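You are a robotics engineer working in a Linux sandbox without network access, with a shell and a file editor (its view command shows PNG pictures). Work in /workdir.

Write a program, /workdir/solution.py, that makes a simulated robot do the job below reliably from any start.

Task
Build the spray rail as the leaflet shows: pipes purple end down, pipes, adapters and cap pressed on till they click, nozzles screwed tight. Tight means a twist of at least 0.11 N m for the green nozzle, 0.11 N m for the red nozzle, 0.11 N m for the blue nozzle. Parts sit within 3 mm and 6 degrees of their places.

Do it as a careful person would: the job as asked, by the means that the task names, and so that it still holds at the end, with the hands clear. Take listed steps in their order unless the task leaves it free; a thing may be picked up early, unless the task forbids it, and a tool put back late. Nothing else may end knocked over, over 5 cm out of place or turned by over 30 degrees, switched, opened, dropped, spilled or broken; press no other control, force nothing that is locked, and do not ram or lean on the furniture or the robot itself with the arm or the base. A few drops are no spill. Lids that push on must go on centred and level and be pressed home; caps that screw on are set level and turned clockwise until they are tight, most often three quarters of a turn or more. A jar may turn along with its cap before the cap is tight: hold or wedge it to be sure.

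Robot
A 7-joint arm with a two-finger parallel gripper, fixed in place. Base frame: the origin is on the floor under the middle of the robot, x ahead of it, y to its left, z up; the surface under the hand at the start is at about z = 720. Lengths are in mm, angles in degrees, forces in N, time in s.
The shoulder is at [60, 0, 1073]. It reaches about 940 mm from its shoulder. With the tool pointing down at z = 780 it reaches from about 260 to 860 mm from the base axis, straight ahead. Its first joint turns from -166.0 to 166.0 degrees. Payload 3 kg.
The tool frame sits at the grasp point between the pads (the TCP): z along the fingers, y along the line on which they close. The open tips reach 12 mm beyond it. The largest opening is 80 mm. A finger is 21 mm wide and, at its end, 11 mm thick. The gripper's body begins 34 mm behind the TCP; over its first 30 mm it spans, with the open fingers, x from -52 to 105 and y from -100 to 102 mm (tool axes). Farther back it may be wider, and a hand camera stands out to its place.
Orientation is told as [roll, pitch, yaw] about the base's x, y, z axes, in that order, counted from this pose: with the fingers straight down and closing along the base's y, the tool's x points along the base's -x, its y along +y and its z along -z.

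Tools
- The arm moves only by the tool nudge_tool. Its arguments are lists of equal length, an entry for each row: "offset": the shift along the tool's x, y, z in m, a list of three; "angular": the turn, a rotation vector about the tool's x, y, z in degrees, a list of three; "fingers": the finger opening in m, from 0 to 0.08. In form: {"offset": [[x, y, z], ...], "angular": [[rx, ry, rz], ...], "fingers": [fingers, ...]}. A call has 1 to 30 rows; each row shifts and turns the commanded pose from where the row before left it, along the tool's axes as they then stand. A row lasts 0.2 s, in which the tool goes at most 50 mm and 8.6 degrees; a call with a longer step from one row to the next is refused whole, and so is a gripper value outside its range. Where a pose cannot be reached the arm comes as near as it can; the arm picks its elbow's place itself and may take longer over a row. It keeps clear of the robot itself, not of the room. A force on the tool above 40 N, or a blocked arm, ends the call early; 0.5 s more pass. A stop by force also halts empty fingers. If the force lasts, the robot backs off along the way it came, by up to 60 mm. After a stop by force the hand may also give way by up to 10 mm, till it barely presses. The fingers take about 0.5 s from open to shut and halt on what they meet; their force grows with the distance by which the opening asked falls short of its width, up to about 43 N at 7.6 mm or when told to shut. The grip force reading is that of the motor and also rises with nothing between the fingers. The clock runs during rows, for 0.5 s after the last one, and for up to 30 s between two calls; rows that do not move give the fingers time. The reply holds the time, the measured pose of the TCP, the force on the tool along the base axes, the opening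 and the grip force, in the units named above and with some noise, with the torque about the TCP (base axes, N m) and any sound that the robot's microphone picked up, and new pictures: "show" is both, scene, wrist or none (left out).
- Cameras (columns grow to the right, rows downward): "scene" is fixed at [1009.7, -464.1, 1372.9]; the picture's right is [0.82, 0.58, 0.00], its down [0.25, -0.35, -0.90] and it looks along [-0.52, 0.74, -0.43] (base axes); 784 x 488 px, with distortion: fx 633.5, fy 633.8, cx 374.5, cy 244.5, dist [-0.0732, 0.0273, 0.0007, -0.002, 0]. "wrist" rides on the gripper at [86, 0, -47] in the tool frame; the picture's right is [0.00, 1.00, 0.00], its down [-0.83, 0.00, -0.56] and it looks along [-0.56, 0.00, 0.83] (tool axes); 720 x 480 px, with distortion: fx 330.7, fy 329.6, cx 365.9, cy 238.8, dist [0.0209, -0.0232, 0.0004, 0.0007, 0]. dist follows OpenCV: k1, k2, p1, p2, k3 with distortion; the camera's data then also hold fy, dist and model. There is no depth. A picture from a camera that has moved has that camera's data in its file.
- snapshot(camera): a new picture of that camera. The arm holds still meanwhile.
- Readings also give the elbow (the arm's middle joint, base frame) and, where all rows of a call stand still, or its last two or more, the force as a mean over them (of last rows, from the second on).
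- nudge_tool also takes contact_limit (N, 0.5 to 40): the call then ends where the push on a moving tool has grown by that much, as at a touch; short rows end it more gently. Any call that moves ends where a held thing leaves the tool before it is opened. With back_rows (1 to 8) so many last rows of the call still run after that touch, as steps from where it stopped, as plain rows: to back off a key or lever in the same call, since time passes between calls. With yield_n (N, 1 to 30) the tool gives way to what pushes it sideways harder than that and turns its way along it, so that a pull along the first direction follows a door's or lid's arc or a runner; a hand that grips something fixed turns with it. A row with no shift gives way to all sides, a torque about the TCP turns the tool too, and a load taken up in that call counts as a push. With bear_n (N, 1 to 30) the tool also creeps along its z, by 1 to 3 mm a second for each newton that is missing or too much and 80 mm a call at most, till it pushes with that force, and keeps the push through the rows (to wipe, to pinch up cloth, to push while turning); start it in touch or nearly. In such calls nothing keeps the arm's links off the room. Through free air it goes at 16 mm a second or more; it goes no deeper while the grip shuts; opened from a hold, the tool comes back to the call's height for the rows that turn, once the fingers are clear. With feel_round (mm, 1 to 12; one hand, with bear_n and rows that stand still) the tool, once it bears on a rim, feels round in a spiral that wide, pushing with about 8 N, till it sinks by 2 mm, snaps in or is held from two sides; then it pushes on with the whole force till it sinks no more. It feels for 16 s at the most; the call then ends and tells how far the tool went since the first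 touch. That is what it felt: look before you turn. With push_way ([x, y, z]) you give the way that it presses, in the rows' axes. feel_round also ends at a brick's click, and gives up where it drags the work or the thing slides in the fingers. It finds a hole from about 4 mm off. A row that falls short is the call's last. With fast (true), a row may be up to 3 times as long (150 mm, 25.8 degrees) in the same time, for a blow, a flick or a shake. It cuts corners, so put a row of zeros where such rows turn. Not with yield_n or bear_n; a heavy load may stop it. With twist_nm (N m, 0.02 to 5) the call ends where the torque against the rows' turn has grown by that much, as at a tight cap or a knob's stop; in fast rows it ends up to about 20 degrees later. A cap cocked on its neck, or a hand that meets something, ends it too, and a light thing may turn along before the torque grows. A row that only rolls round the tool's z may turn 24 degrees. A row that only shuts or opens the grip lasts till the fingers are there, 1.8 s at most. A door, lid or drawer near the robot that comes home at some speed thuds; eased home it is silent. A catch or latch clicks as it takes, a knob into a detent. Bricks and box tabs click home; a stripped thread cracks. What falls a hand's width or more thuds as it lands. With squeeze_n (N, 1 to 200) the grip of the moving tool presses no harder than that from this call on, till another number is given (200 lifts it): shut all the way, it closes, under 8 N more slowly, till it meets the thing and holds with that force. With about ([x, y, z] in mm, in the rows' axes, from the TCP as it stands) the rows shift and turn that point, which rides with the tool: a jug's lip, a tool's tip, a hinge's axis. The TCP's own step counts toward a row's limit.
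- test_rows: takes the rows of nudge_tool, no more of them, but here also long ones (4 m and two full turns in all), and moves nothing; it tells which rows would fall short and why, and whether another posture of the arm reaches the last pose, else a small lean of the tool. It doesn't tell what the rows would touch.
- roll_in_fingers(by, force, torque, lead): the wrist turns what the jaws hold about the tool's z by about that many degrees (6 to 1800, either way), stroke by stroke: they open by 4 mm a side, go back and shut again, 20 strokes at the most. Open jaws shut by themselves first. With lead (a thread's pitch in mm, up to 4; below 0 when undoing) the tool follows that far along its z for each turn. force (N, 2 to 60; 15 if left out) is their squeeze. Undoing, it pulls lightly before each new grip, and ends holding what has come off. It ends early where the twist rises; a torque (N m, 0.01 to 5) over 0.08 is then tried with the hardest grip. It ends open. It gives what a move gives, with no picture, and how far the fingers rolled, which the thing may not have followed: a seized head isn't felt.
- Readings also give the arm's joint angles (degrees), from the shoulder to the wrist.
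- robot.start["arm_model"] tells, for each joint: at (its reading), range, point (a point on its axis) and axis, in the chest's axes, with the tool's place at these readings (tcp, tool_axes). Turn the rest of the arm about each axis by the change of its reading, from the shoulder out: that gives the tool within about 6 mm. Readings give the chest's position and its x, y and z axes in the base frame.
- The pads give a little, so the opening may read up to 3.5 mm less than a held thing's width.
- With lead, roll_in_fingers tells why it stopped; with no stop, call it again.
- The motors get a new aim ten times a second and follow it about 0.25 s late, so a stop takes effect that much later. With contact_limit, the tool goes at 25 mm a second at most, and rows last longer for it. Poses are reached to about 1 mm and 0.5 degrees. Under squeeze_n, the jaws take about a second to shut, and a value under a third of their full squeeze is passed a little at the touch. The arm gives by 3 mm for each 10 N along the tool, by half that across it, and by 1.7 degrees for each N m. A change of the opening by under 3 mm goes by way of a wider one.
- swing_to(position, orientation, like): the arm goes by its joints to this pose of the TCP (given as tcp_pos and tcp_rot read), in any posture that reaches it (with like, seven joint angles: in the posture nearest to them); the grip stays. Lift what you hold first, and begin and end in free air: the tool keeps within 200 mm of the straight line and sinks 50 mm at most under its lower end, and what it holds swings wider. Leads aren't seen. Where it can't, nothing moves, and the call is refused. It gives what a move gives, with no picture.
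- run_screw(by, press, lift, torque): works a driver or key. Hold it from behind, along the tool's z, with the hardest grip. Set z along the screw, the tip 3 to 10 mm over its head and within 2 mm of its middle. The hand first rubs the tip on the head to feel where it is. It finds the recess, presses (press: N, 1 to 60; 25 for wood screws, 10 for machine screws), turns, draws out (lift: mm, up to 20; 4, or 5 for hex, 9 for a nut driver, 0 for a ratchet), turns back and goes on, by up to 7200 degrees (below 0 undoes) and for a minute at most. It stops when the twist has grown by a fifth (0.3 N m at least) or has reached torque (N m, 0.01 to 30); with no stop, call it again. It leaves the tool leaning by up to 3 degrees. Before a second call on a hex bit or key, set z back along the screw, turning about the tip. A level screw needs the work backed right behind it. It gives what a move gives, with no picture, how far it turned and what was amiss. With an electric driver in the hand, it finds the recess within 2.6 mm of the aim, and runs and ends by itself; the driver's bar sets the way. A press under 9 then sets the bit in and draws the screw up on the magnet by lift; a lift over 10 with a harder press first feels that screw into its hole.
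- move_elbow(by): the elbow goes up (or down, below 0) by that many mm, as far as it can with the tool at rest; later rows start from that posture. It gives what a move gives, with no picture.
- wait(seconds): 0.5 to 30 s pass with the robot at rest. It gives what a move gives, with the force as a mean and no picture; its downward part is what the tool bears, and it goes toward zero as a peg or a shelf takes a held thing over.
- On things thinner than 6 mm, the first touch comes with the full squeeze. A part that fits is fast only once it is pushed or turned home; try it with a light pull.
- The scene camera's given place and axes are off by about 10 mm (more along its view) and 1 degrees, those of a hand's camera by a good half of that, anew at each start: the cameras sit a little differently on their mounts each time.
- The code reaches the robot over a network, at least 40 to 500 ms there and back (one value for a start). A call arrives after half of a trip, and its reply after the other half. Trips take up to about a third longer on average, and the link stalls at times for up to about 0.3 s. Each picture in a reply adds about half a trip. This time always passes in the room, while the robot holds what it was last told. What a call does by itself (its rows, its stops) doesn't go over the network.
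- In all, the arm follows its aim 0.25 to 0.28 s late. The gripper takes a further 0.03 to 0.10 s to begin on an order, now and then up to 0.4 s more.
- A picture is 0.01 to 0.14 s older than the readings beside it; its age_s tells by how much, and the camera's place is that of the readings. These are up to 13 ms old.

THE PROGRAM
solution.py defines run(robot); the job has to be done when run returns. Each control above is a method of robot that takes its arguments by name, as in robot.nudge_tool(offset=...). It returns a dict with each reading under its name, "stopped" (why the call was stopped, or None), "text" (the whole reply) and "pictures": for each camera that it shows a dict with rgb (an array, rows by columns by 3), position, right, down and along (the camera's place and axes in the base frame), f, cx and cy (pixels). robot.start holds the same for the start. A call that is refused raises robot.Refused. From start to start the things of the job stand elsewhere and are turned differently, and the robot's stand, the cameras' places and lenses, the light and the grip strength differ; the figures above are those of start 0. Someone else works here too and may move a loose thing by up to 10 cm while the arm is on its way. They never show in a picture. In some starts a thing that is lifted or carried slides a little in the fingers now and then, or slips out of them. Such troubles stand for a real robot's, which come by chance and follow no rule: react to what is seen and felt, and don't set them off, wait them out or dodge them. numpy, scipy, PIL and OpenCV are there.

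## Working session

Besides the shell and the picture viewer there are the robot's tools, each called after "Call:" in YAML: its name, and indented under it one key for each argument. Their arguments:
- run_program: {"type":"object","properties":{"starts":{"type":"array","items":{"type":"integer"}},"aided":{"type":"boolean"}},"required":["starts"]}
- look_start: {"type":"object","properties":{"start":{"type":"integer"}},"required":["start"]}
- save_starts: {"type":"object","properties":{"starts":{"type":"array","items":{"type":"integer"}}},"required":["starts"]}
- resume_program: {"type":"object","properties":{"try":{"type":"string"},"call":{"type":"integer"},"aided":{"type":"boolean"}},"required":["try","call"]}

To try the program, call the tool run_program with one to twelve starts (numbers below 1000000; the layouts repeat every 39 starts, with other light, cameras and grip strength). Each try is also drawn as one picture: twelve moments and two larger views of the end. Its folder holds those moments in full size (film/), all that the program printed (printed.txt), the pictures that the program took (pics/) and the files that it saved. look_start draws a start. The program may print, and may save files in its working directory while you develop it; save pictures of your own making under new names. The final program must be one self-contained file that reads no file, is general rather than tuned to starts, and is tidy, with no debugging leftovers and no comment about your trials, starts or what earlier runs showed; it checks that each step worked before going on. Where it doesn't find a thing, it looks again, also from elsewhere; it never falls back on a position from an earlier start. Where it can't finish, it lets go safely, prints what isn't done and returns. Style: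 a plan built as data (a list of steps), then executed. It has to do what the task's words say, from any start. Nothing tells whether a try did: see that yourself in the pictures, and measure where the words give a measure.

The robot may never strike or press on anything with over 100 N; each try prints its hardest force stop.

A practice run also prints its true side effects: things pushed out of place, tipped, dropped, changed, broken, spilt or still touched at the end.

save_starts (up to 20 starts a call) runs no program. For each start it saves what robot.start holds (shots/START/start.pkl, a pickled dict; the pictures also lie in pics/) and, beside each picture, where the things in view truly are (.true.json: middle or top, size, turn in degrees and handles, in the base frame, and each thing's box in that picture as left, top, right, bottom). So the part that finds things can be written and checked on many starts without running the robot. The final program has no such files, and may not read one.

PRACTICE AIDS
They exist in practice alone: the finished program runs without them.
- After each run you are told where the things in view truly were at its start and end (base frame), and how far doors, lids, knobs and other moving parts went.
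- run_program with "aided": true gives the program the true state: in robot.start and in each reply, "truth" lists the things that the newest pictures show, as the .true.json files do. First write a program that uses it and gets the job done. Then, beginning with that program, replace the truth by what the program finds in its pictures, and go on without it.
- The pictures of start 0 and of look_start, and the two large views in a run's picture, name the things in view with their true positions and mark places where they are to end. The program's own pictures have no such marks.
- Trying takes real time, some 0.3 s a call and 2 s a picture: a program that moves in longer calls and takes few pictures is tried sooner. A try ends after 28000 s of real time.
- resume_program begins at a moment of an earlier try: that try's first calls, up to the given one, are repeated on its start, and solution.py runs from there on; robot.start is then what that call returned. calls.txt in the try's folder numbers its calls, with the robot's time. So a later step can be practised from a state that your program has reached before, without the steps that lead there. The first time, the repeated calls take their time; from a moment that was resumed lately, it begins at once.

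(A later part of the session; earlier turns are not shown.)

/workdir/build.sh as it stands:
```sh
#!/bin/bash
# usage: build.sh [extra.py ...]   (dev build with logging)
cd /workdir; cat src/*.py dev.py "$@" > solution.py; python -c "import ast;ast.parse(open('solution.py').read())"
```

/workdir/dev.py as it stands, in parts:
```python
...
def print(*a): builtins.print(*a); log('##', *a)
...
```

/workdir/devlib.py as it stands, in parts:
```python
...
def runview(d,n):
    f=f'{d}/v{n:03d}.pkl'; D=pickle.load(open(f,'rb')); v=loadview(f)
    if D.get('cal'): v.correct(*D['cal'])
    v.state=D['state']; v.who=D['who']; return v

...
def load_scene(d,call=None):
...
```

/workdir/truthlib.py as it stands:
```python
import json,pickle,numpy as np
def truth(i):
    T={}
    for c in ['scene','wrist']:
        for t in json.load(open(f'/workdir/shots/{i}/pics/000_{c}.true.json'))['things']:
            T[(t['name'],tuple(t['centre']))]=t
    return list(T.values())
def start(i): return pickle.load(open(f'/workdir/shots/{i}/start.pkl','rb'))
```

```bash
cd /workdir; cat src/m_hand.py; cat devlib.py dev.py drops.py
```

```text
# ---------------------------------------------------------------- fetching parts

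HOVER = 40.0
MOST_ALLOWANCE = 6.0
LYING_Z = TABLE_Z + 18


def lying_at(spot, shape):
    """The poses in which a part could be laid down at a spot of the table."""
    middle = at_height(spot, LYING_Z)
    return [Pose(middle - shape.height / 2 * level(angle), level(angle)) for angle in range(0, 360, 45)]


@dataclass
class Carry:
    """How to take a part somewhere: the grip, the hand's stances at both ends, and the pose that is aimed at."""
    cost: float
    grip: Pose
    pick: Stance
    place: Stance
    target: Pose
    easing: float


class Hand:
    """Takes hold of parts, carries them and lets them go.

    allowance is how much of its margin to fixed things the hand gives up, once a part proves hard to get at.
    """

    def __init__(self, arm, scene):
        self.arm, self.scene = arm, scene
        self.blocked = []
        self.allowance = 0.0

    def was_blocked(self, stance):
        return any(np.linalg.norm(stance.position - position) < 15 and turn_between(axes, stance.axes) < 15
                   for position, axes in self.blocked)

    def reachable(self, options):
        """The first of the best few stances that the arm can get into and out of."""
        options = [stance for stance in options if not self.was_blocked(stance)]
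        return next((stance for stance in options[:5] if self.arm.can_reach(
            raised(stance.position, stance.axes, stance.position[2] + 130), (stance.position, stance.axes))), None)

    def fixed_obstacles(self, part):
        return [replace(thing, radius=thing.radius - self.allowance)
                for thing in self.scene.obstacles(part, *self.scene.loose())]

    def plan(self, part, targets, most_lean, most_easing=0.0):
        """The least awkward way to take a part to one of some poses, if there is any."""
        self.arm.untangle()
        obstacles, width = self.scene.obstacles(part), WIDTHS[part.shape.kind]
        others = [other for other in self.scene.loose() if other is not part]
        at_pick = self.fixed_obstacles(part) + [thing for other in others for thing in other.obstacles()]
        best, least = None, np.inf
        for grip_cost, grip in grips(part):
            endings = [(target, easing, abs(angle_between(grip.axis, -UP) - easing - target.tilt))
                       for target in targets for easing in np.unique([0, most_easing / 2, most_easing])]
            endings = [(grip_cost + slant_cost(lean) + 2 * easing, target, easing)
                       for target, easing, lean in endings if lean <= most_lean + 0.1]
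            endings = sorted([ending for ending in endings if ending[0] < least], key=lambda ending: ending[0])
            picks = stances(grip, part.pose, width, at_pick, 130) if endings else []
            for cost, target, easing in endings:
                if not picks or cost + picks[0].cost >= least:
                    break
                places = stances(eased(grip, easing), target, width, obstacles, 60)
                if places and cost + picks[0].cost + places[0].cost < least:
                    pick, place = self.reachable(picks), self.reachable(places)
                    if pick and place and cost + pick.cost + place.cost < least:
                        best = Carry(cost + pick.cost + place.cost, grip, pick, place, target, easing)
                        least = best.cost - 1
        return best

    def holds(self, part):
        width = WIDTHS[part.shape.kind]
        return self.arm.opening == 0 and 0.5 * width < self.arm.gap < width + 2.5

    def take(self, part, grip, stance):
        """Goes to a part, looks at it twice on the way down and shuts the fingers on it."""
        arm, scene = self.arm, self.scene
        scene.go_over(stance.position + 110 * UP, stance.axes)
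        arm.opening = stance.opening
        for height in (55, 0):
            if not scene.check():
                raise Trouble("something has been moved")
            position, axes = realign(stance.axes, grip, part.pose)
            if height and self.allowance:
                self.feel_way(position, axes, height, 2.0)
            elif height:
                arm.move_freely(position + height * UP, axes, step=15)
        self.close_in(part, position, axes)

    def feel_way(self, position, axes, height, tolerance):
        """Goes by feel to a height above a pose. A pose on whose way the hand meets something is not planned again."""
        self.blocked.append((position, axes))
        self.arm.settle(position + height * UP, axes, tolerance, contact_limit=4)
        self.blocked.pop()

    def close_in(self, part, position, axes):
        self.feel_way(position, axes, 22, 2.0)
        self.feel_way(position, axes, 0, 1.0)
        self.shut_on(part)

    def shut_on(self, part):
        self.arm.set_fingers(0, squeeze_n=15 if part.shape.kind == "screen" else 200)
        grip, part.pose = part.pose.in_tool(*self.arm.pose), None
        if not self.holds(part):
            raise Trouble(f"the fingers shut to {self.arm.gap:.0f} mm")
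        part.grip = Pose(grip.foot * [1, 0, 1], unit(grip.axis * [1, 0, 1]))

    def lift(self):
        """Draws the held part straight up, off any peg."""
        if not self.arm.move(self.arm.position + 26 * UP, step=5, contact_limit=12):
            raise Trouble("it did not come up freely")

    def hover(self, part, pose, axes, easing=0.0):
        """Holds the part above a pose and sees whether it has slid in the fingers. Gives the picture."""
        self.scene.go_to(*realign(axes, eased(part.grip, easing), Pose(pose.at(0) + HOVER * UP, pose.axis)))
        view = self.scene.look()
        if not self.holds(part):
            raise Trouble("it is no longer in the fingers")
        matcher, (position, axes), shape = Matcher([view], (), 0.05), self.arm.pose, part.shape
        expected, fits = part.grip.from_tool(position, axes), []
        along, across, pivot = expected.axis, np.cross(axes[:, 1], expected.axis), axes[:, 1]
        lever = expected.at(shape.height / 2) - position
        slides = [(1.0, [1.2 * across], []), (0.9, [12 * along], []), (0.75, [12 * along], [12 * pivot]),
                  (0.62, [10 * across, 16 * along], [30 * pivot])]
        for trust, shifts, turns in slides:
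            pose = matcher.fit(shape, expected, freedoms(shifts, turns, lever), 4)
            fits.append((trust * matcher.likeness(shape, pose), pose))
        score, pose = max(fits, key=lambda fit: fit[0])
        if score < 0.08:
            raise Trouble("it does not sit properly in the fingers")
        part.grip = pose.in_tool(position, axes)
        return view

    def open(self, part, opening):
        part.pose, part.grip = part.grip.from_tool(*self.arm.pose), None
        self.arm.set_fingers(opening)

    def let_go(self, part, opening):
        """Opens the fingers where they are and rises clear of the part."""
        self.open(part, opening)
        self.arm.move_freely(self.arm.position + 55 * UP, step=12)

    def set_down(self, part, target, stance, easing):
        """Puts the held part on the table and sees where it has come to rest."""
        rest_z = TABLE_Z + part.shape.radius * (target.tilt > 45)
        self.hover(part, target, stance.axes, easing)
        position, axes = realign(stance.axes, eased(part.grip, easing), target)
        self.arm.move_freely(position + 20 * UP, axes, step=10)
        self.arm.move(position + (rest_z - target.foot[2] - 2) * UP, axes, step=2, contact_limit=3.5)
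        self.let_go(part, stance.opening)
        part.pose = Pose(at_height(part.pose.foot, rest_z), target.axis)
        self.scene.check()

    def plan_standing(self, part):
        """A way to stand a part on a free place. One that lies may be let go a little short of upright."""
        shape = part.shape
        most_easing = 0.4 * np.degrees(np.arctan2(2 * shape.corners[1, 0], shape.height)) * (part.pose.tilt > 45)
        return self.plan(part, [Pose(spot, UP) for spot in self.scene.free_spots(part.middle, part)], 62, most_easing)

    def can_stand_from(self, part, rest):
        pose, part.pose = part.pose, Pose(at_height(rest.foot, TABLE_Z + part.shape.radius), rest.axis)
        carry, part.pose = self.plan_standing(part), pose
        return carry is not None

    def plan_laying(self, part):
        """A way to lay a part on a free place so that it can be stood up from there."""
        rests = [rest for spot in self.scene.free_spots(part.middle, part) for rest in lying_at(spot, part.shape)]
        for _ in range(12):
            carry = self.plan(part, rests, 62)
            if not carry or self.can_stand_from(part, carry.target):
                return carry
            rests = [rest for rest in rests if rest is not carry.target]
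        return None

    def restage(self, part):
        """Moves a part to a free place, upright if a grip allows that, else lying. Tells whether it could."""
        carry = self.plan_standing(part) if part.pose.tilt < 135 else None
        if not carry and part.pose.tilt > 45:
            carry = self.plan_laying(part)
        if carry:
            self.take(part, carry.grip, carry.pick)
            self.lift()
            self.set_down(part, carry.target, carry.place, carry.easing)
        return carry is not None

    def put_aside(self, part):
        """Stands the held part on a free place, or lays it there if the grip does not allow that."""
        self.arm.untangle()
        spots = self.scene.free_spots(self.arm.position, part)
        rests = [rest for spot in spots for rest in lying_at(spot, part.shape)]
        for target in [Pose(spot, UP) for spot in spots] + rests:
            stance = self.reachable(stances(part.grip, target, WIDTHS[part.shape.kind], self.scene.obstacles(), 60, 80))
            if stance:
                return self.set_down(part, target, stance, 0)
        raise Trouble("there is no place to put it down")

    def make_room(self, part, pose):
        """Moves away one of the loose parts that keep the hand from holding a part at a pose."""
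        others = [other for other in self.scene.loose() if other is not part]
        fixed, least, in_way = self.fixed_obstacles(part), np.inf, []
        for grip_cost, grip in grips(replace(part, pose=pose)):
            for stance in stances(grip, pose, WIDTHS[part.shape.kind], fixed, 130) if grip_cost + 40 < least else ():
                near = [other for other in others
                        if room(stance.position, stance.axes, other.obstacles(), stance.opening) < 0]
                if near and grip_cost + stance.cost + 40 * len(near) < least:
                    least, in_way = grip_cost + stance.cost + 40 * len(near), near
        if not any(self.restage(other) for other in in_way):
            self.allowance = min(self.allowance + 2, MOST_ALLOWANCE)
            self.scene.find(part, part.pose.foot)
            raise Trouble("the hand has no room for it")

    def fetch(self, part, seat, most_lean):
        """Takes a part in a grip that suits its seat, moving it or what is in the way first if need be."""
        stands_free = False
        for _ in range(6):
            carry = self.plan(part, [seat], most_lean)
            if carry:
                self.take(part, carry.grip, carry.pick)
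                self.lift()
                return carry.place
            if stands_free:
                self.make_room(part, seat)
            elif self.restage(part):
                stands_free = part.pose is not None and part.pose.tilt < 45
            else:
                self.make_room(part, part.pose)
            if not part.pose:
                raise Trouble("it is no longer in view")
        raise Trouble("it cannot be taken in a grip that suits its place")


import glob,pickle,time,sys,os
for _f in sorted(glob.glob('/workdir/src/*.py')): exec(compile(open(_f).read(),_f,'exec'))
from truthlib import truth as truth0, start as start0
def loadview(f):
    d=pickle.load(open(f,'rb')); p=d['pic']; p['rgb']=cv2.imdecode(p['rgb'],1)
    v=View(p,(np.array(d['tcp_pos'],float),Rotation.from_euler('xyz',d['tcp_rot'],degrees=True).as_matrix()@TOOL_DOWN),d['finger_gap']); v.truth=d['truth']; return v
def loadviews(d,n=None): return [loadview(f) for f in sorted(glob.glob(d+'/v[0-9]*.pkl'))[:n]]
def mount(d,n=11):
    f=d+'/mount.npy'
    if not os.path.exists(f): np.save(f,Matches(loadviews(d,n)).mount_error())
    return np.load(f)
def calibrated(d,n=11): 
    e=mount(d); vs=loadviews(d,n); cast=np.median([v.cast for v in vs[:11]],0); return [v.correct(e,cast) for v in vs]
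def grid(ims,n):
    ims=list(ims)
    while len(ims)%n: ims.append(ims[0]*0)
    return np.vstack([np.hstack(ims[i:i+n]) for i in range(0,len(ims),n)])
def save(im,name='m'): cv2.imwrite(f'/workdir/v/{name}.png',np.ascontiguousarray(im[...,::-1]))
SETS=[f'/workdir/runs/013_start{i}' for i in (0,1,2,4,6,13,19,24)]
np.set_printoptions(suppress=True,linewidth=200,precision=2)
def lv(f):
    d=pickle.load(open(f,'rb'))
    return View(d['pictures']['wrist'],(np.array(d['tcp_pos'],float),Rotation.from_euler('xyz',d['tcp_rot'],degrees=True).as_matrix()@TOOL_DOWN),d['finger_gap'])
def overlay(v,shape,pose,size=300,half=None,dots=True):
    c=v.project(pose.at(shape.height/2)[None])[0]
    ax,eye=pose.facing(v.position); P,T=shape.outline(eye); px=v.project(pose.foot+P@ax.T)
    if half is None: half=np.abs(px-c).max()*1.35+4 if len(px) else 50
    k=size/(2*half); M=np.array([[k,0,size/2-k*c[0]],[0,k,size/2-k*c[1]]])
    im=cv2.warpAffine(v.rgb,M,(size,size),flags=cv2.INTER_CUBIC)
    if dots:
        for q in px@M[:,:2].T+M[:,2]: cv2.circle(im,tuple((q*8).round().astype(int)),9,(0,255,255),-1,cv2.LINE_AA,3)
    return im
def shape_of(n):
    if 'screen' in n: return SCREEN
    if 'cap' in n: return CAP
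    if 'adapter' in n: return adapter(n.split()[0])
    if 'nozzle' in n: return nozzle(n.split()[0])
    return pipe(dict(long=125,medium=100,short=75,stub=52)[n.split()[0]])
def bench_of(d,vs): return Bench(vs,Frame(*pickle.load(open(d+'/rail.pk','rb'))),np.load(d+'/pts.npy'))
def draw_obs(v,obs,im=None):
    im=v.rgb.copy() if im is None else im
    for o in obs:
        h=np.array(o.half)+[o.radius,o.radius,0]
        if h.max()>1000: continue
        for a in range(3):
            b,c=[i for i in range(3) if i!=a]
            for sb in(-1,1):
                for sc in(-1,1):
                    P=np.zeros((150,3)); P[:,a]=np.linspace(-h[a],h[a],150); P[:,b]=sb*h[b]; P[:,c]=sc*h[c]
                    P=o.middle+P@o.axes.T; P=P[P[:,2]>=719.9]
                    for q in v.project(P) if len(P) else []: 
                        if abs(q).max()<2000: cv2.circle(im,tuple(q.round().astype(int)),0,(255,0,0))
    return im
def all_parts():
    ch=adapter('charcoal')
    return [Part(n,ch if p=='charcoal' else shape_of(n),p) for n,p in [('long riser','purple'),('medium riser','purple'),('short riser','purple'),('stub pipe','purple'),('purple adapter','purple'),('black adapter','charcoal'),('grey adapter','charcoal'),('red nozzle','red'),('green nozzle','green'),('blue nozzle','blue')]+[('yellow screen','yellow')]*3+[('flush cap','white')]]

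def runview(d,n):
    f=f'{d}/v{n:03d}.pkl'; D=pickle.load(open(f,'rb')); v=loadview(f)
    if D.get('cal'): v.correct(*D['cal'])
    v.state=D['state']; v.who=D['who']; return v

class FakeArm:
    def __init__(s): s.opening=80; s.position=np.array([475.,246,1034]); s.axes=TOOL_DOWN.copy()
    def can_reach(s,*a): return True
    def untangle(s): pass
    @property
    def pose(s): return s.position,s.axes
def load_scene(d,call=None):
    d='/workdir/runs/'+d
    if call is None: call=min(int(f.split('_')[-1][:-3]) for f in glob.glob(d+'/state_*.pk'))
    S=pickle.load(open(f'{d}/state_{call}.pk','rb')); B=pickle.load(open(f'{d}/bench.pk','rb'))
    parts=kit(); sc=Scene(FakeArm(),list(parts.values())); sc.calibration=S['cal']
    b=sc.bench=Bench.__new__(Bench)
    for k,v in B.items(): setattr(b,k,[Obstacle(*o) for o in v] if isinstance(v,list) else v)
    b.rail=Frame(*B['rail'])
    for o in b.manifold+b.obstacles: o.firm=o.radius in (17,19)
    for p in sc.parts:
        pose,p.fitted,p.lightness=S['parts'][p.name]; p.pose=pose and Pose(*pose)
    return sc,parts
def views_where(word,dirs):
    for d in dirs:
        for f in sorted(glob.glob(f'/workdir/runs/{d}/v[0-9]*.pkl')):
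            D=pickle.load(open(f,'rb'))
            if word in D.get('who',''):
                v=runview('/workdir/runs/'+d,int(f[-7:-4])); v.tag=d+f[-9:-4]; yield v


import builtins, pickle, sys, time, traceback
def log(*a): builtins.print(*a, file=open('log.txt','a'))
def print(*a): builtins.print(*a); log('##', *a)
def _who(n=3):
    f=sys._getframe(2); names=[]
    while f and len(names)<n:
        if f.f_code.co_name not in ('run_rows','_rd','call','move','f','<genexpr>','<listcomp>'): names.append(f.f_code.co_name)
        f=f.f_back
    return '<'.join(names)
_read = Arm.read
def _rd(self, r):
    _read(self, r)
    extra = [l[:130].replace('the force on the tool changed by as much as was asked; the commanded pose now lies on the row\'s line, as far along as the tool go','CONTACT') for l in r['text'].split('\n') if not l.startswith(('t:','tcp_','wrist_f','moment','finger_','joint','elbow','chest','mean'))]
    log('c%d t%.1f' % (getattr(self.robot,'calls',0), r['t']), _who(), r['tcp_pos'], r['tcp_rot'], 'F', r['wrist_force'], 'Mz', r['moment'][2], 'gap', r['finger_gap'], 'J', [round(j) for j in r.get('joint angles',r.get('joint_angles',[]))], extra if extra else '')
    return r
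Arm.read = _rd
SPY=[None]
class Spy:
    def __init__(s, robot): s.r=robot; s.n=0; s.calls=0; s.last=robot.start; s.truth=robot.start.get('truth'); SPY[0]=s
    def __getattr__(s, k):
        v=getattr(s.r,k)
        if k in ('nudge_tool','wait','test_rows','move_elbow','swing_to'):
            def f(**kw):
                s.calls+=1; r=v(**kw)
                if k!='test_rows': s.last=r
                elif 'every row is in reach' not in r['text']: log('   test_rows:', r['text'][:160].replace('\n',' '))
                return r
            return f
        return v
    def snapshot(s, camera):
        r=s.r.snapshot(camera=camera); s.n+=1; s.calls+=1; s.truth=r.get('truth')
        p=dict(r['pictures'][camera]); p['rgb']=cv2.imencode('.png',p['rgb'])[1]
        sc=SCENE[0]
        state={q.name:(q.pose and (q.pose.foot,q.pose.axis),q.grip and (q.grip.foot,q.grip.axis),q.fitted) for q in sc.parts} if sc else None
        pickle.dump(dict(pic=p,truth=r.get('truth'),state=state,who=_who(4),cal=sc and sc.calibration,**{k:s.last[k] for k in ('tcp_pos','tcp_rot','finger_gap','t')}),open(f'v{s.n:03d}.pkl','wb')); log('   snap',s.n)
        return r
SCENE=[None]
def r1(x): return np.round(x,1).tolist()
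def true_of(name, near):
    key='screen' if 'screen' in name else name
    c=[t for t in (SPY[0].truth or []) if key in t['name'] and 'board' not in t['name']]
    if not c: return ''
    t=min(c,key=lambda t:np.linalg.norm(np.array(t['centre'])-near)); return 'TRUE %s tilt %s err %s'%(t['centre'],t['tilt'],r1(near-t['centre']))
def wrap(cls,name,after):
    old=getattr(cls,name)
    def f(self,*a,**k):
        t=time.process_time(); r=old(self,*a,**k); after(self,r,time.process_time()-t,*a,**k); return r
    setattr(cls,name,f)
def _init(self,r,t,*a): SCENE[0]=self
wrap(Scene,'__init__',_init)
SCORES={}
_share=share_out
def share_out(*a):
    r=_share(*a); SCORES.clear(); SCORES.update({p:s for p,(s,_) in r.items()}); return r
def _searched(self,r,t,views,*a):
    log('   SEARCH cpu %.0f'%t,'missing',[p.name for p in self.missing()])
    for p in SCORES: log('     >' if len(SCORES)<5 or SCORES[p]<0.3 or p.pose.tilt>1 else '      ',p.name,'%.2f'%SCORES[p],r1(p.pose.at(p.shape.height/2)),'tilt %.0f'%p.pose.tilt,'light %.2f'%(p.lightness or 0))
wrap(Scene,'search',_searched)
def _surveyed(self,r,t):
    b=self.bench; log('   BENCH',r1(b.rail.middle),r1(b.rail.angle),r1(b.limits),r1(b.sockets[:,:2]),np.round(self.calibration[0],2))
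    pickle.dump({**b.__dict__,'rail':(b.rail.middle,b.rail.angle),**{k:[(o.middle,o.axes,o.half,o.radius,o.firm) for o in v] for k,v in b.__dict__.items() if isinstance(v,list)}},open('bench.pk','wb'))
    pickle.dump(dict(cal=self.calibration,parts={p.name:(p.pose and (p.pose.foot,p.pose.axis),p.fitted,p.lightness) for p in self.parts},opening=80),open('state_0.pk','wb'))
wrap(Scene,'survey',_surveyed)
def _like(self,r,t,shape,pose):
    w=_who(2)
    if any(k in w for k in ('check','hover','sight_mate','sight_part')) and 'search' not in w: LIKES.append('%s %.2f'%(shape.kind[:3],r))
LIKES=[]
wrap(Matcher,'likeness',_like)
def likes():
    s=' '.join(LIKES); LIKES.clear(); return s
wrap(Scene,'check',lambda self,r,t: log('   CHECK',r,likes()))
def _plan(self,c,t,part,*a,**k):
    log('   PLAN',part.name,'cpu %.1f'%t, c and 'cost %.1f grip %s slant %.0f easing %.0f pick h%.0f lean %.0f open %.0f place h%.0f lean %.0f open %.0f'%(c.cost,r1(c.grip.foot),angle_between(c.grip.axis,-UP),c.easing,heading_and_lean(c.pick.position,c.pick.axes)[0],lean_of(c.pick.axes),c.pick.opening,heading_and_lean(c.place.position,c.place.axes)[0],lean_of(c.place.axes),c.place.opening))
wrap(Hand,'plan',_plan)
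def _shut(self,r,t,part):
    if 'grip_nozzle' not in _who(3): log('   GRIP',part.name,r1(part.grip.foot),r1(100*part.grip.axis),true_of(part.name,part.grip.from_tool(*self.arm.pose).at(part.shape.height/2)))
wrap(Hand,'shut_on',_shut)
def _hov(self,r,t,part,*a):
    log('   HELD',part.name,r1(part.grip.foot),r1(100*part.grip.axis),likes(),true_of(part.name,part.grip.from_tool(*self.arm.pose).at(part.shape.height/2)))
wrap(Hand,'hover',_hov)
wrap(Fitter,'sight_mate',lambda self,r,t,j,v,p: log('   MATE',r1(j.seat.foot),'moved',r1((j.seat.foot-j.mate.pose.foot)[:2]),likes()))
wrap(Fitter,'sight_part',lambda self,r,t,j: log('   ABOVE',j.part.name,r and round(r,1),likes(),true_of(j.part.name,j.seat.at(j.part.shape.height/2))))
_persist=Fitter.persist
def persist(fitter,work,joint,arg,n):
    sc=fitter.scene; pz=lambda p: p and (p.foot,p.axis)
    if joint.part.fitted: return True
    if isinstance(arg,str):
        pickle.dump(dict(cal=sc.calibration,parts={p.name:(pz(p.pose),p.fitted,p.lightness) for p in sc.parts},opening=sc.arm.opening),open('state_%d.pk'%SPY[0].calls,'wb'))
        log('== STEP',joint.part.name,'call',SPY[0].calls,'real',time.strftime('%H:%M:%S'))
    return _persist(fitter,work,joint,arg,n)
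Fitter.persist=persist
def restore(d,call):
    def survey(self):
        S=pickle.load(open(f'/workdir/runs/{d}/state_{call}.pk','rb')); B=pickle.load(open(f'/workdir/runs/{d}/bench.pk','rb'))
        self.calibration=S['cal']; self.arm.opening=S['opening']; SPY[0].calls=call
        b=self.bench=Bench.__new__(Bench)
        for k,v in B.items(): setattr(b,k,[Obstacle(*o) for o in v] if isinstance(v,list) else v)
        b.rail=Frame(*B['rail']); pickle.dump(B,open('bench.pk','wb'))
        for p in self.parts:
            pose,p.fitted,p.lightness=S['parts'][p.name]; p.pose=pose and Pose(*pose)
    Scene.survey=survey
    Fitter.is_shut_in_later=lambda *a: False
_run=run
def run(robot):
    try: _run(Spy(robot))
    except Exception: log(traceback.format_exc()); raise


# dev experiment: lets carried parts fall, to exercise the recovery
import random
_rng=[None]; _dropped=set()
_run_rows=Arm.run_rows
def run_rows(self,rows,**o):
    sc=SCENE[0]; load=sc and sc.load
    if _rng[0] is None: _rng[0]=random.Random(int(abs(self.robot.start['pictures']['wrist']['position'][0])*1000)+SEED)
    r=_rng[0]
    if load and not o and self.opening==0 and load.name not in _dropped and 'go_to' in _who(6) and r.random()<RATE*min(len(rows),20)/10:
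        _dropped.add(load.name); k=r.randrange(len(rows)); rows=rows[:k+3][:30]; a=self.arguments(rows)
        a['fingers']=[0 if i<min(k,len(rows)-1) else (WIDTHS[load.shape.kind]+8)/1000 for i in range(len(rows))]
        self.call(self.robot.nudge_tool,**a); _run_rows(self,[STILL]*3)
        log('## DROPPED',load.name,r1(self.position),np.round(sc.bench.rail.local(self.position)))
        self.stopped='the held thing left the tool'; return False
    return _run_rows(self,rows,**o)
Arm.run_rows=run_rows
SEED=1; RATE=0.12
```

```bash
cd /workdir; cat src/n_work.py
```

```text
# ---------------------------------------------------------------- fitting parts

# How far a part's foot goes below the top of the one under it, and how far the hand may lean to fit it.
SEAT_DEPTHS = {"pipe": 19.0, "adapter": 18.2, "cap": 18.5, "screen": 24.2, "nozzle": 12.0}
MOST_LEAN = {"pipe": 30, "adapter": 50, "cap": 50, "screen": 60, "nozzle": 50}
THREAD_LENGTH, THREAD_PITCH, FREE_TURN = 4.4, 1.5, 850.0
NOZZLE_GRIP = 13.2
SEATED_TWIST, LEAST_TWIST, AIMED_TWIST = 0.085, 0.13, 0.155
LEAST_PUSH, MOST_PUSH = 16.0, 24.0


@dataclass(eq=False)
class Joint:
    """A part, the one that it goes on or into, its pose when it is home, and where it was left to wait for its turn."""
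    part: Part
    mate: Part
    seat: Pose
    waiting: Pose = None

    @property
    def depth(self):
        return SEAT_DEPTHS[self.part.shape.kind]

    @property
    def begun(self):
        """Whether the part already rests in or on its mate."""
        pose = self.part.pose
        return bool(pose) and pose.tilt < 10 and np.linalg.norm(pose.foot - self.seat.foot) < self.depth + 5

    @property
    def in_new_place(self):
        pose = self.part.pose
        return bool(pose) and (not self.waiting or np.linalg.norm(pose.foot - self.waiting.foot) > 10)


def upper_end(part):
    """The end of a fitted part that stays in sight."""
    return part.shape.above(part.shape.height - {"pipe": 28, "screen": 2}.get(part.shape.kind, 50))


class Fitter:
    """Puts parts on the rail."""

    def __init__(self, arm, scene):
        self.arm, self.scene, self.hand = arm, scene, Hand(arm, scene)
        self.push = MOST_PUSH

    def is_shut_in_later(self, joint, joints):
        """Whether the parts that go on the rail before it would leave the hand little room at a part."""
        part, earlier = joint.part, joints[:joints.index(joint)]
        built = [thing for other in earlier for thing in replace(other.part, pose=other.seat).obstacles()]
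        if min([thing.distance(part.pose.foot + 70 * UP) for thing in built], default=999) > 280:
            return False
        fixed = self.scene.bench.obstacles
        return awkwardness(part, fixed + built) >= min(awkwardness(part, fixed) + 12, 45)

    def keep_in_reach(self, joint, joints):
        """Moves a part away from the rail now if it could not be taken there when its turn comes."""
        for _ in range(4):
            if not joint.part.pose or not self.is_shut_in_later(joint, joints) or self.hand.restage(joint.part):
                return
            self.hand.make_room(joint.part, joint.part.pose)

    def fit(self, joint, action):
        """Carries out a step's action, and presses again on whatever was heard to come apart under it."""
        part = joint.part
        if not part.pose:
            self.look_in_place(joint)
        if not part.pose:
            self.scene.find(part, self.scene.bench.rail.middle)
        if not part.pose:
            raise Trouble("it is nowhere in view")
        if not part.fitted:
            getattr(self, action)(joint)
            part.pose, part.fitted = joint.seat, True
        if self.arm.came_apart:
            self.push_on_top(part, 28)

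    def sight_mate(self, joint, view, pose):
        """Moves a joint's seat towards where a picture shows the mate, with the part at a pose in front of it."""
        shape, mate = joint.part.shape, upper_end(joint.mate)
        matcher = Matcher([view], [cylinder(pose, shape.radius + 1, shape.height)])
        seen = matcher.fit(mate, joint.mate.pose, level_freedoms(2.5))
        if matcher.likeness(mate, seen) > LIKELY:
            joint.seat = Pose(at_height((seen.foot + joint.mate.pose.foot) / 2, joint.seat.foot[2]), UP)

    def depth_reached(self, joint):
        return joint.depth - joint.part.grip.from_tool(*self.arm.pose).foot[2] + joint.seat.foot[2]

    def offer(self, joint):
        """Fetches a part and sets it into its place with a light push. Gives the hand's stance."""
        arm, part, kind = self.arm, joint.part, joint.part.shape.kind
        short_of_seat = {"screen": 8.0, "nozzle": THREAD_LENGTH}.get(kind, 0.0)
        stance = self.hand.fetch(part, Pose(joint.seat.at(short_of_seat), UP), MOST_LEAN[kind])
        view = self.hand.hover(part, Pose(joint.seat.at(joint.depth), UP), stance.axes)
        self.sight_mate(joint, view, part.grip.from_tool(*arm.pose))
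        position, axes = realign(stance.axes, part.grip, joint.seat)
        arm.settle(position + (joint.depth + 5) * UP, axes)
        arm.sounds.clear()
        arm.bear(4 if kind == "screen" else 6, 10)
        if self.depth_reached(joint) < 3 and self.hand.holds(part):
            arm.bear(8, 3, feel_round=4)
        if not self.hand.holds(part):
            raise Trouble("it left the fingers")
        if self.depth_reached(joint) < 2.5:
            raise Trouble("it did not go in")
        return stance

    def regrip(self, joint):
        """Takes hold of a part that rests in its place. Gives the hand's stance."""
        part = joint.part
        carry = self.hand.plan(part, [joint.seat], 30)
        if not carry:
            raise Trouble("the hand has no room to take it again")
        self.arm.opening = carry.pick.opening
        self.scene.go_to(carry.pick.position + 40 * UP, carry.pick.axes)
        self.hand.close_in(part, carry.pick.position, carry.pick.axes)
        self.arm.sounds.clear()
        return carry.pick

    def sight_part(self, joint):
        """Looks for a part in its place and notes its pose. Gives its height above the seat, or None."""
        part, shape, view = joint.part, upper_end(joint.part), self.scene.look()
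        matcher = Matcher([view])
        pose = matcher.fit(shape, Pose(joint.seat.at(joint.depth / 2), UP), freedoms([(joint.depth / 2 + 4) * UP]))
        pose = matcher.fit(shape, pose, freedoms([2 * view.tool[1][:, 1], 2 * UP]))
        part.pose = pose if matcher.likeness(shape, pose) > LIKELY else None
        return pose.foot[2] - joint.seat.foot[2] if part.pose else None

    def look_in_place(self, joint):
        """Looks from two sides whether a lost part is on the rail where it belongs."""
        above = joint.seat.at(joint.depth + joint.part.shape.height + 45)
        self.arm.opening = 60
        for heading in turning_range(above, self.scene.obstacles(), self.arm.opening):
            if not joint.part.pose:
                self.scene.go_to(above, attitude(heading))
                self.sight_part(joint)

    def confirm(self, joint, highest):
        height = self.sight_part(joint)
        if height is None:
            raise Trouble("it is not to be seen in its place")
        if height > highest:
            raise Trouble(f"it stands {height:.1f} mm too high")

    def resists_pull(self):
        arm, start = self.arm, self.arm.position
        arm.move(start + 8 * UP, step=1, contact_limit=5)
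        resisted = bool(arm.stopped) and arm.position[2] < start[2] + 2.5
        arm.bear(6, 10)
        arm.ramp_push(20)
        arm.ease_off()
        return resisted

    def press(self, joint):
        """Presses a pipe, an adapter or the cap on till it clicks. One that binds is let go to right itself."""
        arm = self.arm
        stance = self.regrip(joint) if joint.begun else self.offer(joint)
        for force in (13, 20, 26, 30):
            arm.bear(force, 6)
            if arm.heard("snap", "click"):
                break
        depth = self.depth_reached(joint)
        arm.ease_off()
        home = arm.heard("snap", "click") or (depth > joint.depth - 3 and self.resists_pull())
        if home or depth > 8:
            self.hand.let_go(joint.part, stance.opening)
            self.confirm(joint, 3 if home else joint.depth)
        if not home:
            raise Trouble("it did not click")

    def push_on_top(self, part, force):
        """Pushes on a part in its place with the shut fingers."""
        arm = self.arm
        arm.set_fingers(3)
        heading, _ = turning_range(part.top + 12 * UP, self.scene.obstacles(part), 3)
        self.scene.go_to(part.top + 20 * UP, attitude(heading - 15))
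        arm.bear(4, 10)
        arm.ramp_push(force)
        arm.ease_off()
        arm.move_freely(arm.position + 55 * UP, step=12)
        arm.set_fingers(32)

    def drop(self, joint):
        """Lets a screen slide into its adapter; one that sticks is pushed down."""
        arm = self.arm
        if joint.begun:
            self.push_on_top(joint.part, 4)
        else:
            stance = self.offer(joint)
            arm.ease_off()
            self.hand.let_go(joint.part, stance.opening)
        self.confirm(joint, 4.5)

    def screw(self, joint):
        """Sets a nozzle on its thread, runs it down stroke by stroke and tightens it."""
        arm, part, resumed = self.arm, joint.part, joint.begun
        if not resumed:
            stance = self.offer(joint)
            arm.ease_off()
            self.hand.let_go(part, stance.opening)
            self.confirm(joint, joint.depth - 2)
        opening, place = WIDTHS["nozzle"] + 12, joint.seat.at(NOZZLE_GRIP)
        first, last = turning_range(place, self.scene.obstacles(part), opening)
        arm.opening = opening
        self.scene.go_to(place + 40 * UP, attitude(first))
        arm.settle(place + THREAD_LENGTH * UP, attitude(first), 1.5, contact_limit=4)
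        turned, seated = 0.0, False
        while turned < 1800:
            self.grip_nozzle(part, place + max(THREAD_LENGTH - THREAD_PITCH * turned / 360, 0) * UP, first)
            if seated:
                twist = self.tighten(first - last)
                if twist > LEAST_TWIST:
                    self.hand.let_go(part, opening)
                    self.push_on_top(part, 20)
                    return self.confirm(joint, 2.5)
                seated = twist > 0.05
            else:
                free = 0 if resumed else np.clip(FREE_TURN - turned, 0, first - last)
                seated = not (arm.roll(free, 15, bear_n=4, twist_nm=SEATED_TWIST)
                              and arm.roll(first - last - free, 6, bear_n=4, twist_nm=SEATED_TWIST))
            turned += max(first - arm.heading, 30)
            self.hand.open(part, opening)
            arm.roll(arm.heading - (first + last) / 2, 23)
            arm.raise_elbow()
            arm.roll(arm.heading - first, 23)
        raise Trouble("it keeps turning without getting tight")

    def grip_nozzle(self, part, position, heading):
        self.arm.settle(position, attitude(heading), 0.8)
        part.pose = Pose(position - NOZZLE_GRIP * UP, UP)
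        self.hand.shut_on(part)

    def tighten(self, sweep):
        """Turns the held nozzle in small steps, pressing so that the adapter stays put. Gives the twist reached."""
        arm, twists = self.arm, []
        arm.bear(7, 5)
        arm.ramp_push(self.push)
        start = arm.position[2]
        for _ in range(int(min(sweep, 60) / 3)):
            arm.roll(3, 1.5, bear_n=self.push)
            twists.append(arm.twist)
            if arm.position[2] < start - 3:
                self.push = max(self.push - 3, LEAST_PUSH)
                break
            if len(twists) >= 5 and np.mean(twists[-5:]) > AIMED_TWIST:
                break
        arm.ease_off()
        return np.mean(twists[-5:] if len(twists) < 14 else twists[-9:])

    def free_hand(self):
        """Puts down whatever the hand still holds, on a free place if it can, and rises. Gives where it let go."""
        arm, hand, load = self.arm, self.hand, self.scene.load
        if load and hand.holds(load):
            try:
                hand.lift()
                hand.put_aside(load)
                return arm.position
            except Trouble as trouble:
                print(f"{load.name}: {trouble}")
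        if self.scene.load and hand.holds(load):
            arm.move(at_height(arm.position, TABLE_Z), step=5, contact_limit=3.5)
        if load:
            load.grip = None
        place = arm.position
        arm.set_fingers(max(arm.opening, arm.gap + 12, 32))
        arm.move(*raised(*arm.pose, place[2] + 40), step=10)
        return place

    def recover(self, joint):
        """After a trouble: frees the hand, and finds out where the parts that it lost track of are now."""
        near = self.free_hand()
        if not joint.part.pose and np.linalg.norm((near - joint.seat.foot)[:2]) < 60:
            self.sight_part(joint)
        for part in self.scene.missing():
            if not part.pose:
                self.scene.find(part, near)

    def persist(self, work, joint, argument, attempts):
        """Tries some work on a joint till it goes through, recovering in between. Tells whether it did."""
        self.hand.allowance = 0.0
        for attempt in range(attempts):
            try:
                if attempt:
                    self.recover(joint)
                work(joint, argument)
                return True
            except Trouble as trouble:
                print(f"{joint.part.name}: {trouble}")
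        self.free_hand()
        return False


# ---------------------------------------------------------------- the plan

@dataclass(frozen=True)
class Step:
    """What to do with a part, and at which socket, counted from the inlet."""
    action: str
    part: str
    socket: int


PLAN = [
    Step("press", "short riser", 1), Step("press", "long riser", 0),
    Step("press", "stub pipe", 3), Step("press", "medium riser", 2),
    Step("press", "purple adapter", 1), Step("press", "black adapter", 0), Step("press", "grey adapter", 2),
    Step("drop", "first screen", 0), Step("drop", "second screen", 1), Step("drop", "third screen", 2),
    Step("screw", "red nozzle", 1), Step("screw", "blue nozzle", 2), Step("screw", "green nozzle", 0),
    Step("press", "flush cap", 3),
]
ATTEMPTS = 10


def kit():
    """The parts by name. Of the two charcoal adapters, the darker is listed first."""
    charcoal = adapter("charcoal")
    parts = [Part(name, pipe(length), "purple")
             for name, length in (("long riser", 125), ("medium riser", 100), ("short riser", 75), ("stub pipe", 52))]
    parts += [Part("purple adapter", adapter("purple"), "purple"), Part("black adapter", charcoal, "charcoal"),
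              Part("grey adapter", charcoal, "charcoal"), Part("flush cap", CAP, "white")]
    parts += [Part(f"{paint} nozzle", nozzle(paint), paint) for paint in ("red", "green", "blue")]
    parts += [Part(f"{number} screen", SCREEN, "yellow") for number in ("first", "second", "third")]
    return {part.name: part for part in parts}


def joints_of(plan, parts, bench):
    """For each step, the joint that it makes. A nozzle's seat is counted from the screen; it goes on the adapter."""
    tops = [Part("socket", SOCKET, "white", Pose(at_height(floor, SOCKET_RIM_Z - SOCKET.height), UP))
            for floor in bench.sockets]
    heights, joints = [SOCKET_RIM_Z] * len(tops), []
    for step in plan:
        part = parts[step.part]
        seat = Pose(at_height(bench.sockets[step.socket], heights[step.socket] - SEAT_DEPTHS[part.shape.kind]), UP)
        joints.append(Joint(part, tops[step.socket], seat))
        heights[step.socket] = seat.foot[2] + part.shape.height
        if part.shape.kind != "screen":
            tops[step.socket] = part
    return joints


def execute(plan, parts, scene):
    fitter, joints = Fitter(scene.arm, scene), joints_of(plan, parts, scene.bench)
    for number, (step, joint) in enumerate(zip(plan, joints)):
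        for later in joints[number + 1:]:
            if later.in_new_place:
                fitter.persist(fitter.keep_in_reach, later, joints, ATTEMPTS // 2)
                later.waiting = later.part.pose
        if not fitter.persist(fitter.fit, joint, step.action, ATTEMPTS):
            raise Trouble(f"the {step.part} could not be fitted")


def run(robot):
    arm, parts = Arm(robot), kit()
    scene = Scene(arm, list(parts.values()))
    try:
        scene.survey()
        execute(PLAN, parts, scene)
    except Trouble as trouble:
        print(f"Stopped: {trouble}")
    arm.set_fingers(max(arm.opening, 40))
    arm.move(*raised(*arm.pose, 1050), step=20)
    left = [step.part for step in PLAN if not parts[step.part].fitted]
    print(f"Not done: {', '.join(left)}" if left else "The spray rail is built.")
```

```bash
cd /workdir; ./build.sh; grep -n "##\|SEARCH\|  >\|PLAN\|STEP" runs/033_start55/log.txt | tail -60 | cut -c1-190; ls runs/033_start55/state_*
```

```text
661:   SEARCH cpu 42 missing ['first screen']
692:   SEARCH cpu 42 missing ['first screen']
693:## first screen: the hand has no room for it
705:   SEARCH cpu 7 missing []
706:     > first screen 0.39 [237.4, 484.7, 726.6] tilt 84 light -0.36
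707:   PLAN first screen cpu 4.0 None
708:   PLAN first screen cpu 5.5 None
709:   PLAN first screen cpu 7.6 None
723:   SEARCH cpu 17 missing ['first screen']
757:   SEARCH cpu 44 missing ['first screen']
788:   SEARCH cpu 41 missing ['first screen']
789:## first screen: the hand has no room for it
801:   SEARCH cpu 5 missing []
802:     > first screen 0.37 [237.4, 484.9, 726.6] tilt 84 light -0.38
803:   PLAN first screen cpu 3.9 None
804:   PLAN first screen cpu 5.1 None
805:   PLAN first screen cpu 8.2 None
816:   SEARCH cpu 18 missing ['first screen']
847:   SEARCH cpu 38 missing ['first screen']
878:   SEARCH cpu 42 missing ['first screen']
879:## first screen: the hand has no room for it
891:   SEARCH cpu 6 missing []
892:     > first screen 0.38 [237.4, 484.4, 726.6] tilt 84 light -0.35
893:   PLAN first screen cpu 4.1 None
894:   PLAN first screen cpu 5.6 None
895:   PLAN first screen cpu 7.6 None
908:   SEARCH cpu 18 missing ['first screen']
941:   SEARCH cpu 41 missing ['first screen']
972:   SEARCH cpu 40 missing ['first screen']
973:## first screen: the hand has no room for it
985:   SEARCH cpu 6 missing []
986:     > first screen 0.36 [237.5, 484.7, 726.6] tilt 84 light -0.37
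987:   PLAN first screen cpu 4.4 None
988:   PLAN first screen cpu 5.5 None
989:   PLAN first screen cpu 7.9 None
1002:   SEARCH cpu 13 missing ['first screen']
1036:   SEARCH cpu 42 missing []
1037:     > first screen 0.20 [235.9, 485.3, 726.6] tilt 96 light -0.45
1038:## first screen: the hand has no room for it
1041:   PLAN first screen cpu 2.7 None
1042:   PLAN first screen cpu 3.7 None
1043:   PLAN first screen cpu 6.5 None
1055:   SEARCH cpu 18 missing ['first screen']
1088:   SEARCH cpu 38 missing ['first screen']
1119:   SEARCH cpu 44 missing ['first screen']
1120:## first screen: the hand has no room for it
1132:   SEARCH cpu 6 missing ['first screen']
1164:   SEARCH cpu 38 missing ['first screen']
1196:   SEARCH cpu 39 missing ['first screen']
1215:   SEARCH cpu 7 missing []
1216:     > first screen 0.40 [237.2, 484.7, 726.6] tilt 84 light -0.49
1217:   PLAN first screen cpu 4.4 None
1218:   PLAN first screen cpu 5.5 None
1219:   PLAN first screen cpu 7.9 None
1230:   SEARCH cpu 17 missing ['first screen']
1261:   SEARCH cpu 47 missing ['first screen']
1292:   SEARCH cpu 45 missing ['first screen']
1293:## first screen: the hand has no room for it
1296:## Stopped: the first screen could not be fitted
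1299:## Not done: first screen, second screen, third screen, red nozzle, blue nozzle, green nozzle, flush cap
runs/033_start55/state_0.pk
runs/033_start55/state_113.pk
runs/033_start55/state_145.pk
runs/033_start55/state_200.pk
runs/033_start55/state_229.pk
runs/033_start55/state_257.pk
runs/033_start55/state_290.pk
runs/033_start55/state_59.pk
runs/033_start55/state_86.pk
```

```bash
cd /workdir; grep -n "##\|SEARCH\|  >\|PLAN\|STEP" runs/033_start54/log.txt | tail -50 | cut -c1-190; ls runs/033_start54/state_*; cat sub.py
```

```text
788:## green nozzle: the arm was stopped on its way (the held thing left the tool)
804:   SEARCH cpu 1 missing []
805:     > green nozzle 0.42 [734.7, 532.4, 731.7] tilt 180 light -0.96
806:   PLAN green nozzle cpu 0.0 None
807:   PLAN green nozzle cpu 2.1 None
818:   SEARCH cpu 1 missing []
819:     > green nozzle 0.36 [735.1, 532.6, 731.7] tilt 180 light -0.84
820:## green nozzle: the hand has no room for it
823:   PLAN green nozzle cpu 0.0 None
824:   PLAN green nozzle cpu 2.1 None
835:   SEARCH cpu 1 missing []
836:     > green nozzle 0.38 [736.3, 532.6, 731.7] tilt 0 light -0.86
837:## green nozzle: the hand has no room for it
840:   PLAN green nozzle cpu 8.5 None
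841:   PLAN green nozzle cpu 10.2 None
852:   SEARCH cpu 1 missing []
853:     > green nozzle 0.38 [736.3, 532.6, 731.7] tilt 0 light -0.86
854:## green nozzle: the hand has no room for it
857:   PLAN green nozzle cpu 8.5 None
858:   PLAN green nozzle cpu 9.6 None
869:   SEARCH cpu 1 missing []
870:     > green nozzle 0.38 [735.5, 532.5, 731.7] tilt 180 light -0.79
871:## green nozzle: the hand has no room for it
874:   PLAN green nozzle cpu 0.0 None
875:   PLAN green nozzle cpu 2.2 None
886:   SEARCH cpu 1 missing []
887:     > green nozzle 0.37 [736.1, 532.5, 731.7] tilt 0 light -0.84
888:## green nozzle: the hand has no room for it
891:   PLAN green nozzle cpu 9.4 None
892:   PLAN green nozzle cpu 8.7 None
903:   SEARCH cpu 1 missing []
904:     > green nozzle 0.39 [736.5, 532.2, 731.7] tilt 0 light -0.84
905:## green nozzle: the hand has no room for it
908:   PLAN green nozzle cpu 8.5 None
909:   PLAN green nozzle cpu 9.4 None
920:   SEARCH cpu 1 missing []
921:     > green nozzle 0.39 [736.3, 532.7, 731.7] tilt 0 light -0.84
922:## green nozzle: the hand has no room for it
925:   PLAN green nozzle cpu 8.0 None
926:   PLAN green nozzle cpu 9.6 None
938:   SEARCH cpu 1 missing []
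939:     > green nozzle 0.39 [736.1, 532.6, 731.7] tilt 0 light -0.85
940:## green nozzle: the hand has no room for it
943:   PLAN green nozzle cpu 8.9 None
944:   PLAN green nozzle cpu 9.4 None
955:   SEARCH cpu 1 missing []
956:     > green nozzle 0.37 [736.2, 532.6, 731.7] tilt 0 light -0.85
957:## green nozzle: the hand has no room for it
960:## Stopped: the green nozzle could not be fitted
963:## Not done: green nozzle, flush cap
runs/033_start54/state_0.pk
runs/033_start54/state_135.pk
runs/033_start54/state_164.pk
runs/033_start54/state_193.pk
runs/033_start54/state_220.pk
runs/033_start54/state_252.pk
runs/033_start54/state_279.pk
runs/033_start54/state_309.pk
runs/033_start54/state_336.pk
runs/033_start54/state_359.pk
runs/033_start54/state_386.pk
runs/033_start54/state_411.pk
runs/033_start54/state_577.pk
runs/033_start54/state_673.pk
def sub(p,*pairs):
    s=open(p).read()
    for a,b in pairs:
        assert a in s,(p,a)
        s=s.replace(a,b)
    open(p,'w').write(s)
def between(p,a,b,new):
    s=open(p).read(); i=s.index(a); j=s.index(b,i); open(p,'w').write(s[:i]+new+s[j:])
```

```bash
cd /workdir; cat > t.py <<'E'
from why import *
sc,parts=load_scene('033_start55',290)
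v=runview('/workdir/runs/033_start55',len(glob.glob('/workdir/runs/033_start55/v[0-9]*.pkl'))-25)
print({k:(s[0] and np.round(s[0][0]),s[0] and np.round(s[0][1],2)) for k,s in v.state.items()})
print([t for t in v.truth if 'screen' in t['name']])
print(sc.bench.rail.middle, sc.bench.rail.angle, sc.bench.limits)
E
python t.py; grep -n "snap" runs/033_start55/log.txt | sed -n '60,75p'; sed -n 975,992p runs/033_start55/log.txt | cut -c1-150
```

```text
{'long riser': (array([283., 586., 778.]), array([0., 0., 1.])), 'medium riser': (array([410., 459., 778.]), array([0., 0., 1.])), 'short riser': (array([347., 523., 778.]), array([0., 0., 1.])), 'stub pipe': (array([474., 395., 778.]), array([0., 0., 1.])), 'purple adapter': (array([347., 522., 835.]), array([0., 0., 1.])), 'black adapter': (array([283., 586., 885.]), array([0., 0., 1.])), 'grey adapter': (array([410., 459., 860.]), array([0., 0., 1.])), 'flush cap': (array([336., 344., 720.]), array([0., 0., 1.])), 'red nozzle': (array([280., 318., 720.]), array([0., 0., 1.])), 'green nozzle': (array([634.,  66., 720.]), array([0., 0., 1.])), 'blue nozzle': (array([ 92., 445., 720.]), array([0., 0., 1.])), 'first screen': (None, None), 'second screen': (array([460., 327., 720.]), array([0., 0., 1.])), 'third screen': (array([494., 447., 720.]), array([0., 0., 1.]))}
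[{'name': 'yellow screen', 'centre': [237.0, 485.0, 727.0], 'size': [16.0, 16.0, 26.0], 'yaw': -126.0, 'tilt': 84, 'foot_top_z': [715.0, 738.0]}, {'name': 'yellow screen', 'centre': [460.0, 328.0, 733.0], 'size': [16.0, 16.0, 26.0], 'yaw': -117.0, 'tilt': 0, 'foot_top_z': [720.0, 746.0]}, {'name': 'yellow screen', 'centre': [494.0, 448.0, 733.0], 'size': [16.0, 16.0, 26.0], 'yaw': 73.0, 'tilt': 0, 'foot_top_z': [720.0, 746.0]}]
[378.43 490.74 793.  ] -44.97157500673786 (array([-556.,  596.]), array([-292.,  432.]))
387:   snap 53
390:   snap 54
394:   snap 55
397:   snap 56
400:   snap 57
403:   snap 58
406:   snap 59
409:   snap 60
412:   snap 61
415:   snap 62
418:   snap 63
421:   snap 64
425:   snap 65
428:   snap 66
431:   snap 67
434:   snap 68
c844 t2164.2 free_hand<recover<persist [394.1, 407.2, 1008.9] [0.1, 4.3, 45.1] F [0.2, 0.3, -0.2] Mz -0.02 gap 80.0 J [43, 3, 8, 124, 0, 58, 5] 
c845 t2167.9 move_freely<go_over<go_to [352.0, 434.2, 973.8] [-0.1, 22.3, -27.5] F [0.1, -1.0, 0.2] Mz 0.0 gap 80.0 J [42, 6, 8, 126, 26, 56, 62] 
c846 t2169.1 picture<look<look_from [352.1, 434.2, 973.7] [-0.1, 22.3, -27.4] F [0.1, -0.9, -0.3] Mz -0.01 gap 80.0 J [42, 6, 8, 126, 26, 56, 62] 
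   snap 220
c848 t2174.9 move_freely<go_over<go_to [394.2, 359.2, 973.9] [-0.1, 22.4, 90.6] F [-0.3, -0.6, 0.2] Mz -0.01 gap 80.0 J [40, 7, 12, 123, -16, 69, -30]
c849 t2176.1 picture<look<look_from [394.2, 359.1, 973.9] [-0.1, 22.4, 90.5] F [0.7, -0.4, -0.1] Mz -0.01 gap 80.0 J [40, 7, 12, 123, -16, 69, -30] 
   snap 221
c851 t2181.7 move_freely<go_over<go_to [436.0, 433.8, 973.3] [0.0, 22.3, -149.2] F [-0.5, 0.4, -0.3] Mz 0.04 gap 80.0 J [32, 6, 16, 135, -24, 20, -142
c852 t2182.9 picture<look<look_from [436.0, 433.7, 973.5] [0.0, 22.4, -149.4] F [0.0, 0.0, -0.4] Mz -0.03 gap 80.0 J [32, 6, 16, 135, -24, 20, -141] 
   snap 222
   SEARCH cpu 6 missing []
     > first screen 0.36 [237.5, 484.7, 726.6] tilt 84 light -0.37
   PLAN first screen cpu 4.4 None
   PLAN first screen cpu 5.5 None
   PLAN first screen cpu 7.9 None
c854 t2219.9 move_freely<go_over<go_to [211.5, 496.3, 975.2] [12.2, 13.6, 24.0] F [1.1, -0.7, 0.3] Mz 0.02 gap 80.0 J [44, 4, 24, 130, 22, 50, 31] 
c855 t2221.6 move_freely<go_over<go_to [177.3, 498.1, 974.8] [0.1, 22.4, -6.1] F [-0.7, 0.0, -0.5] Mz 0.01 gap 80.0 J [46, 4, 25, 129, 25, 55, 61] 
c856 t2222.8 picture<look<look_from [177.2, 498.2, 974.8] [0.1, 22.4, -6.1] F [-0.6, 0.3, 0.4] Mz -0.02 gap 80.0 J [46, 4, 25, 129, 25, 55, 61] 
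```

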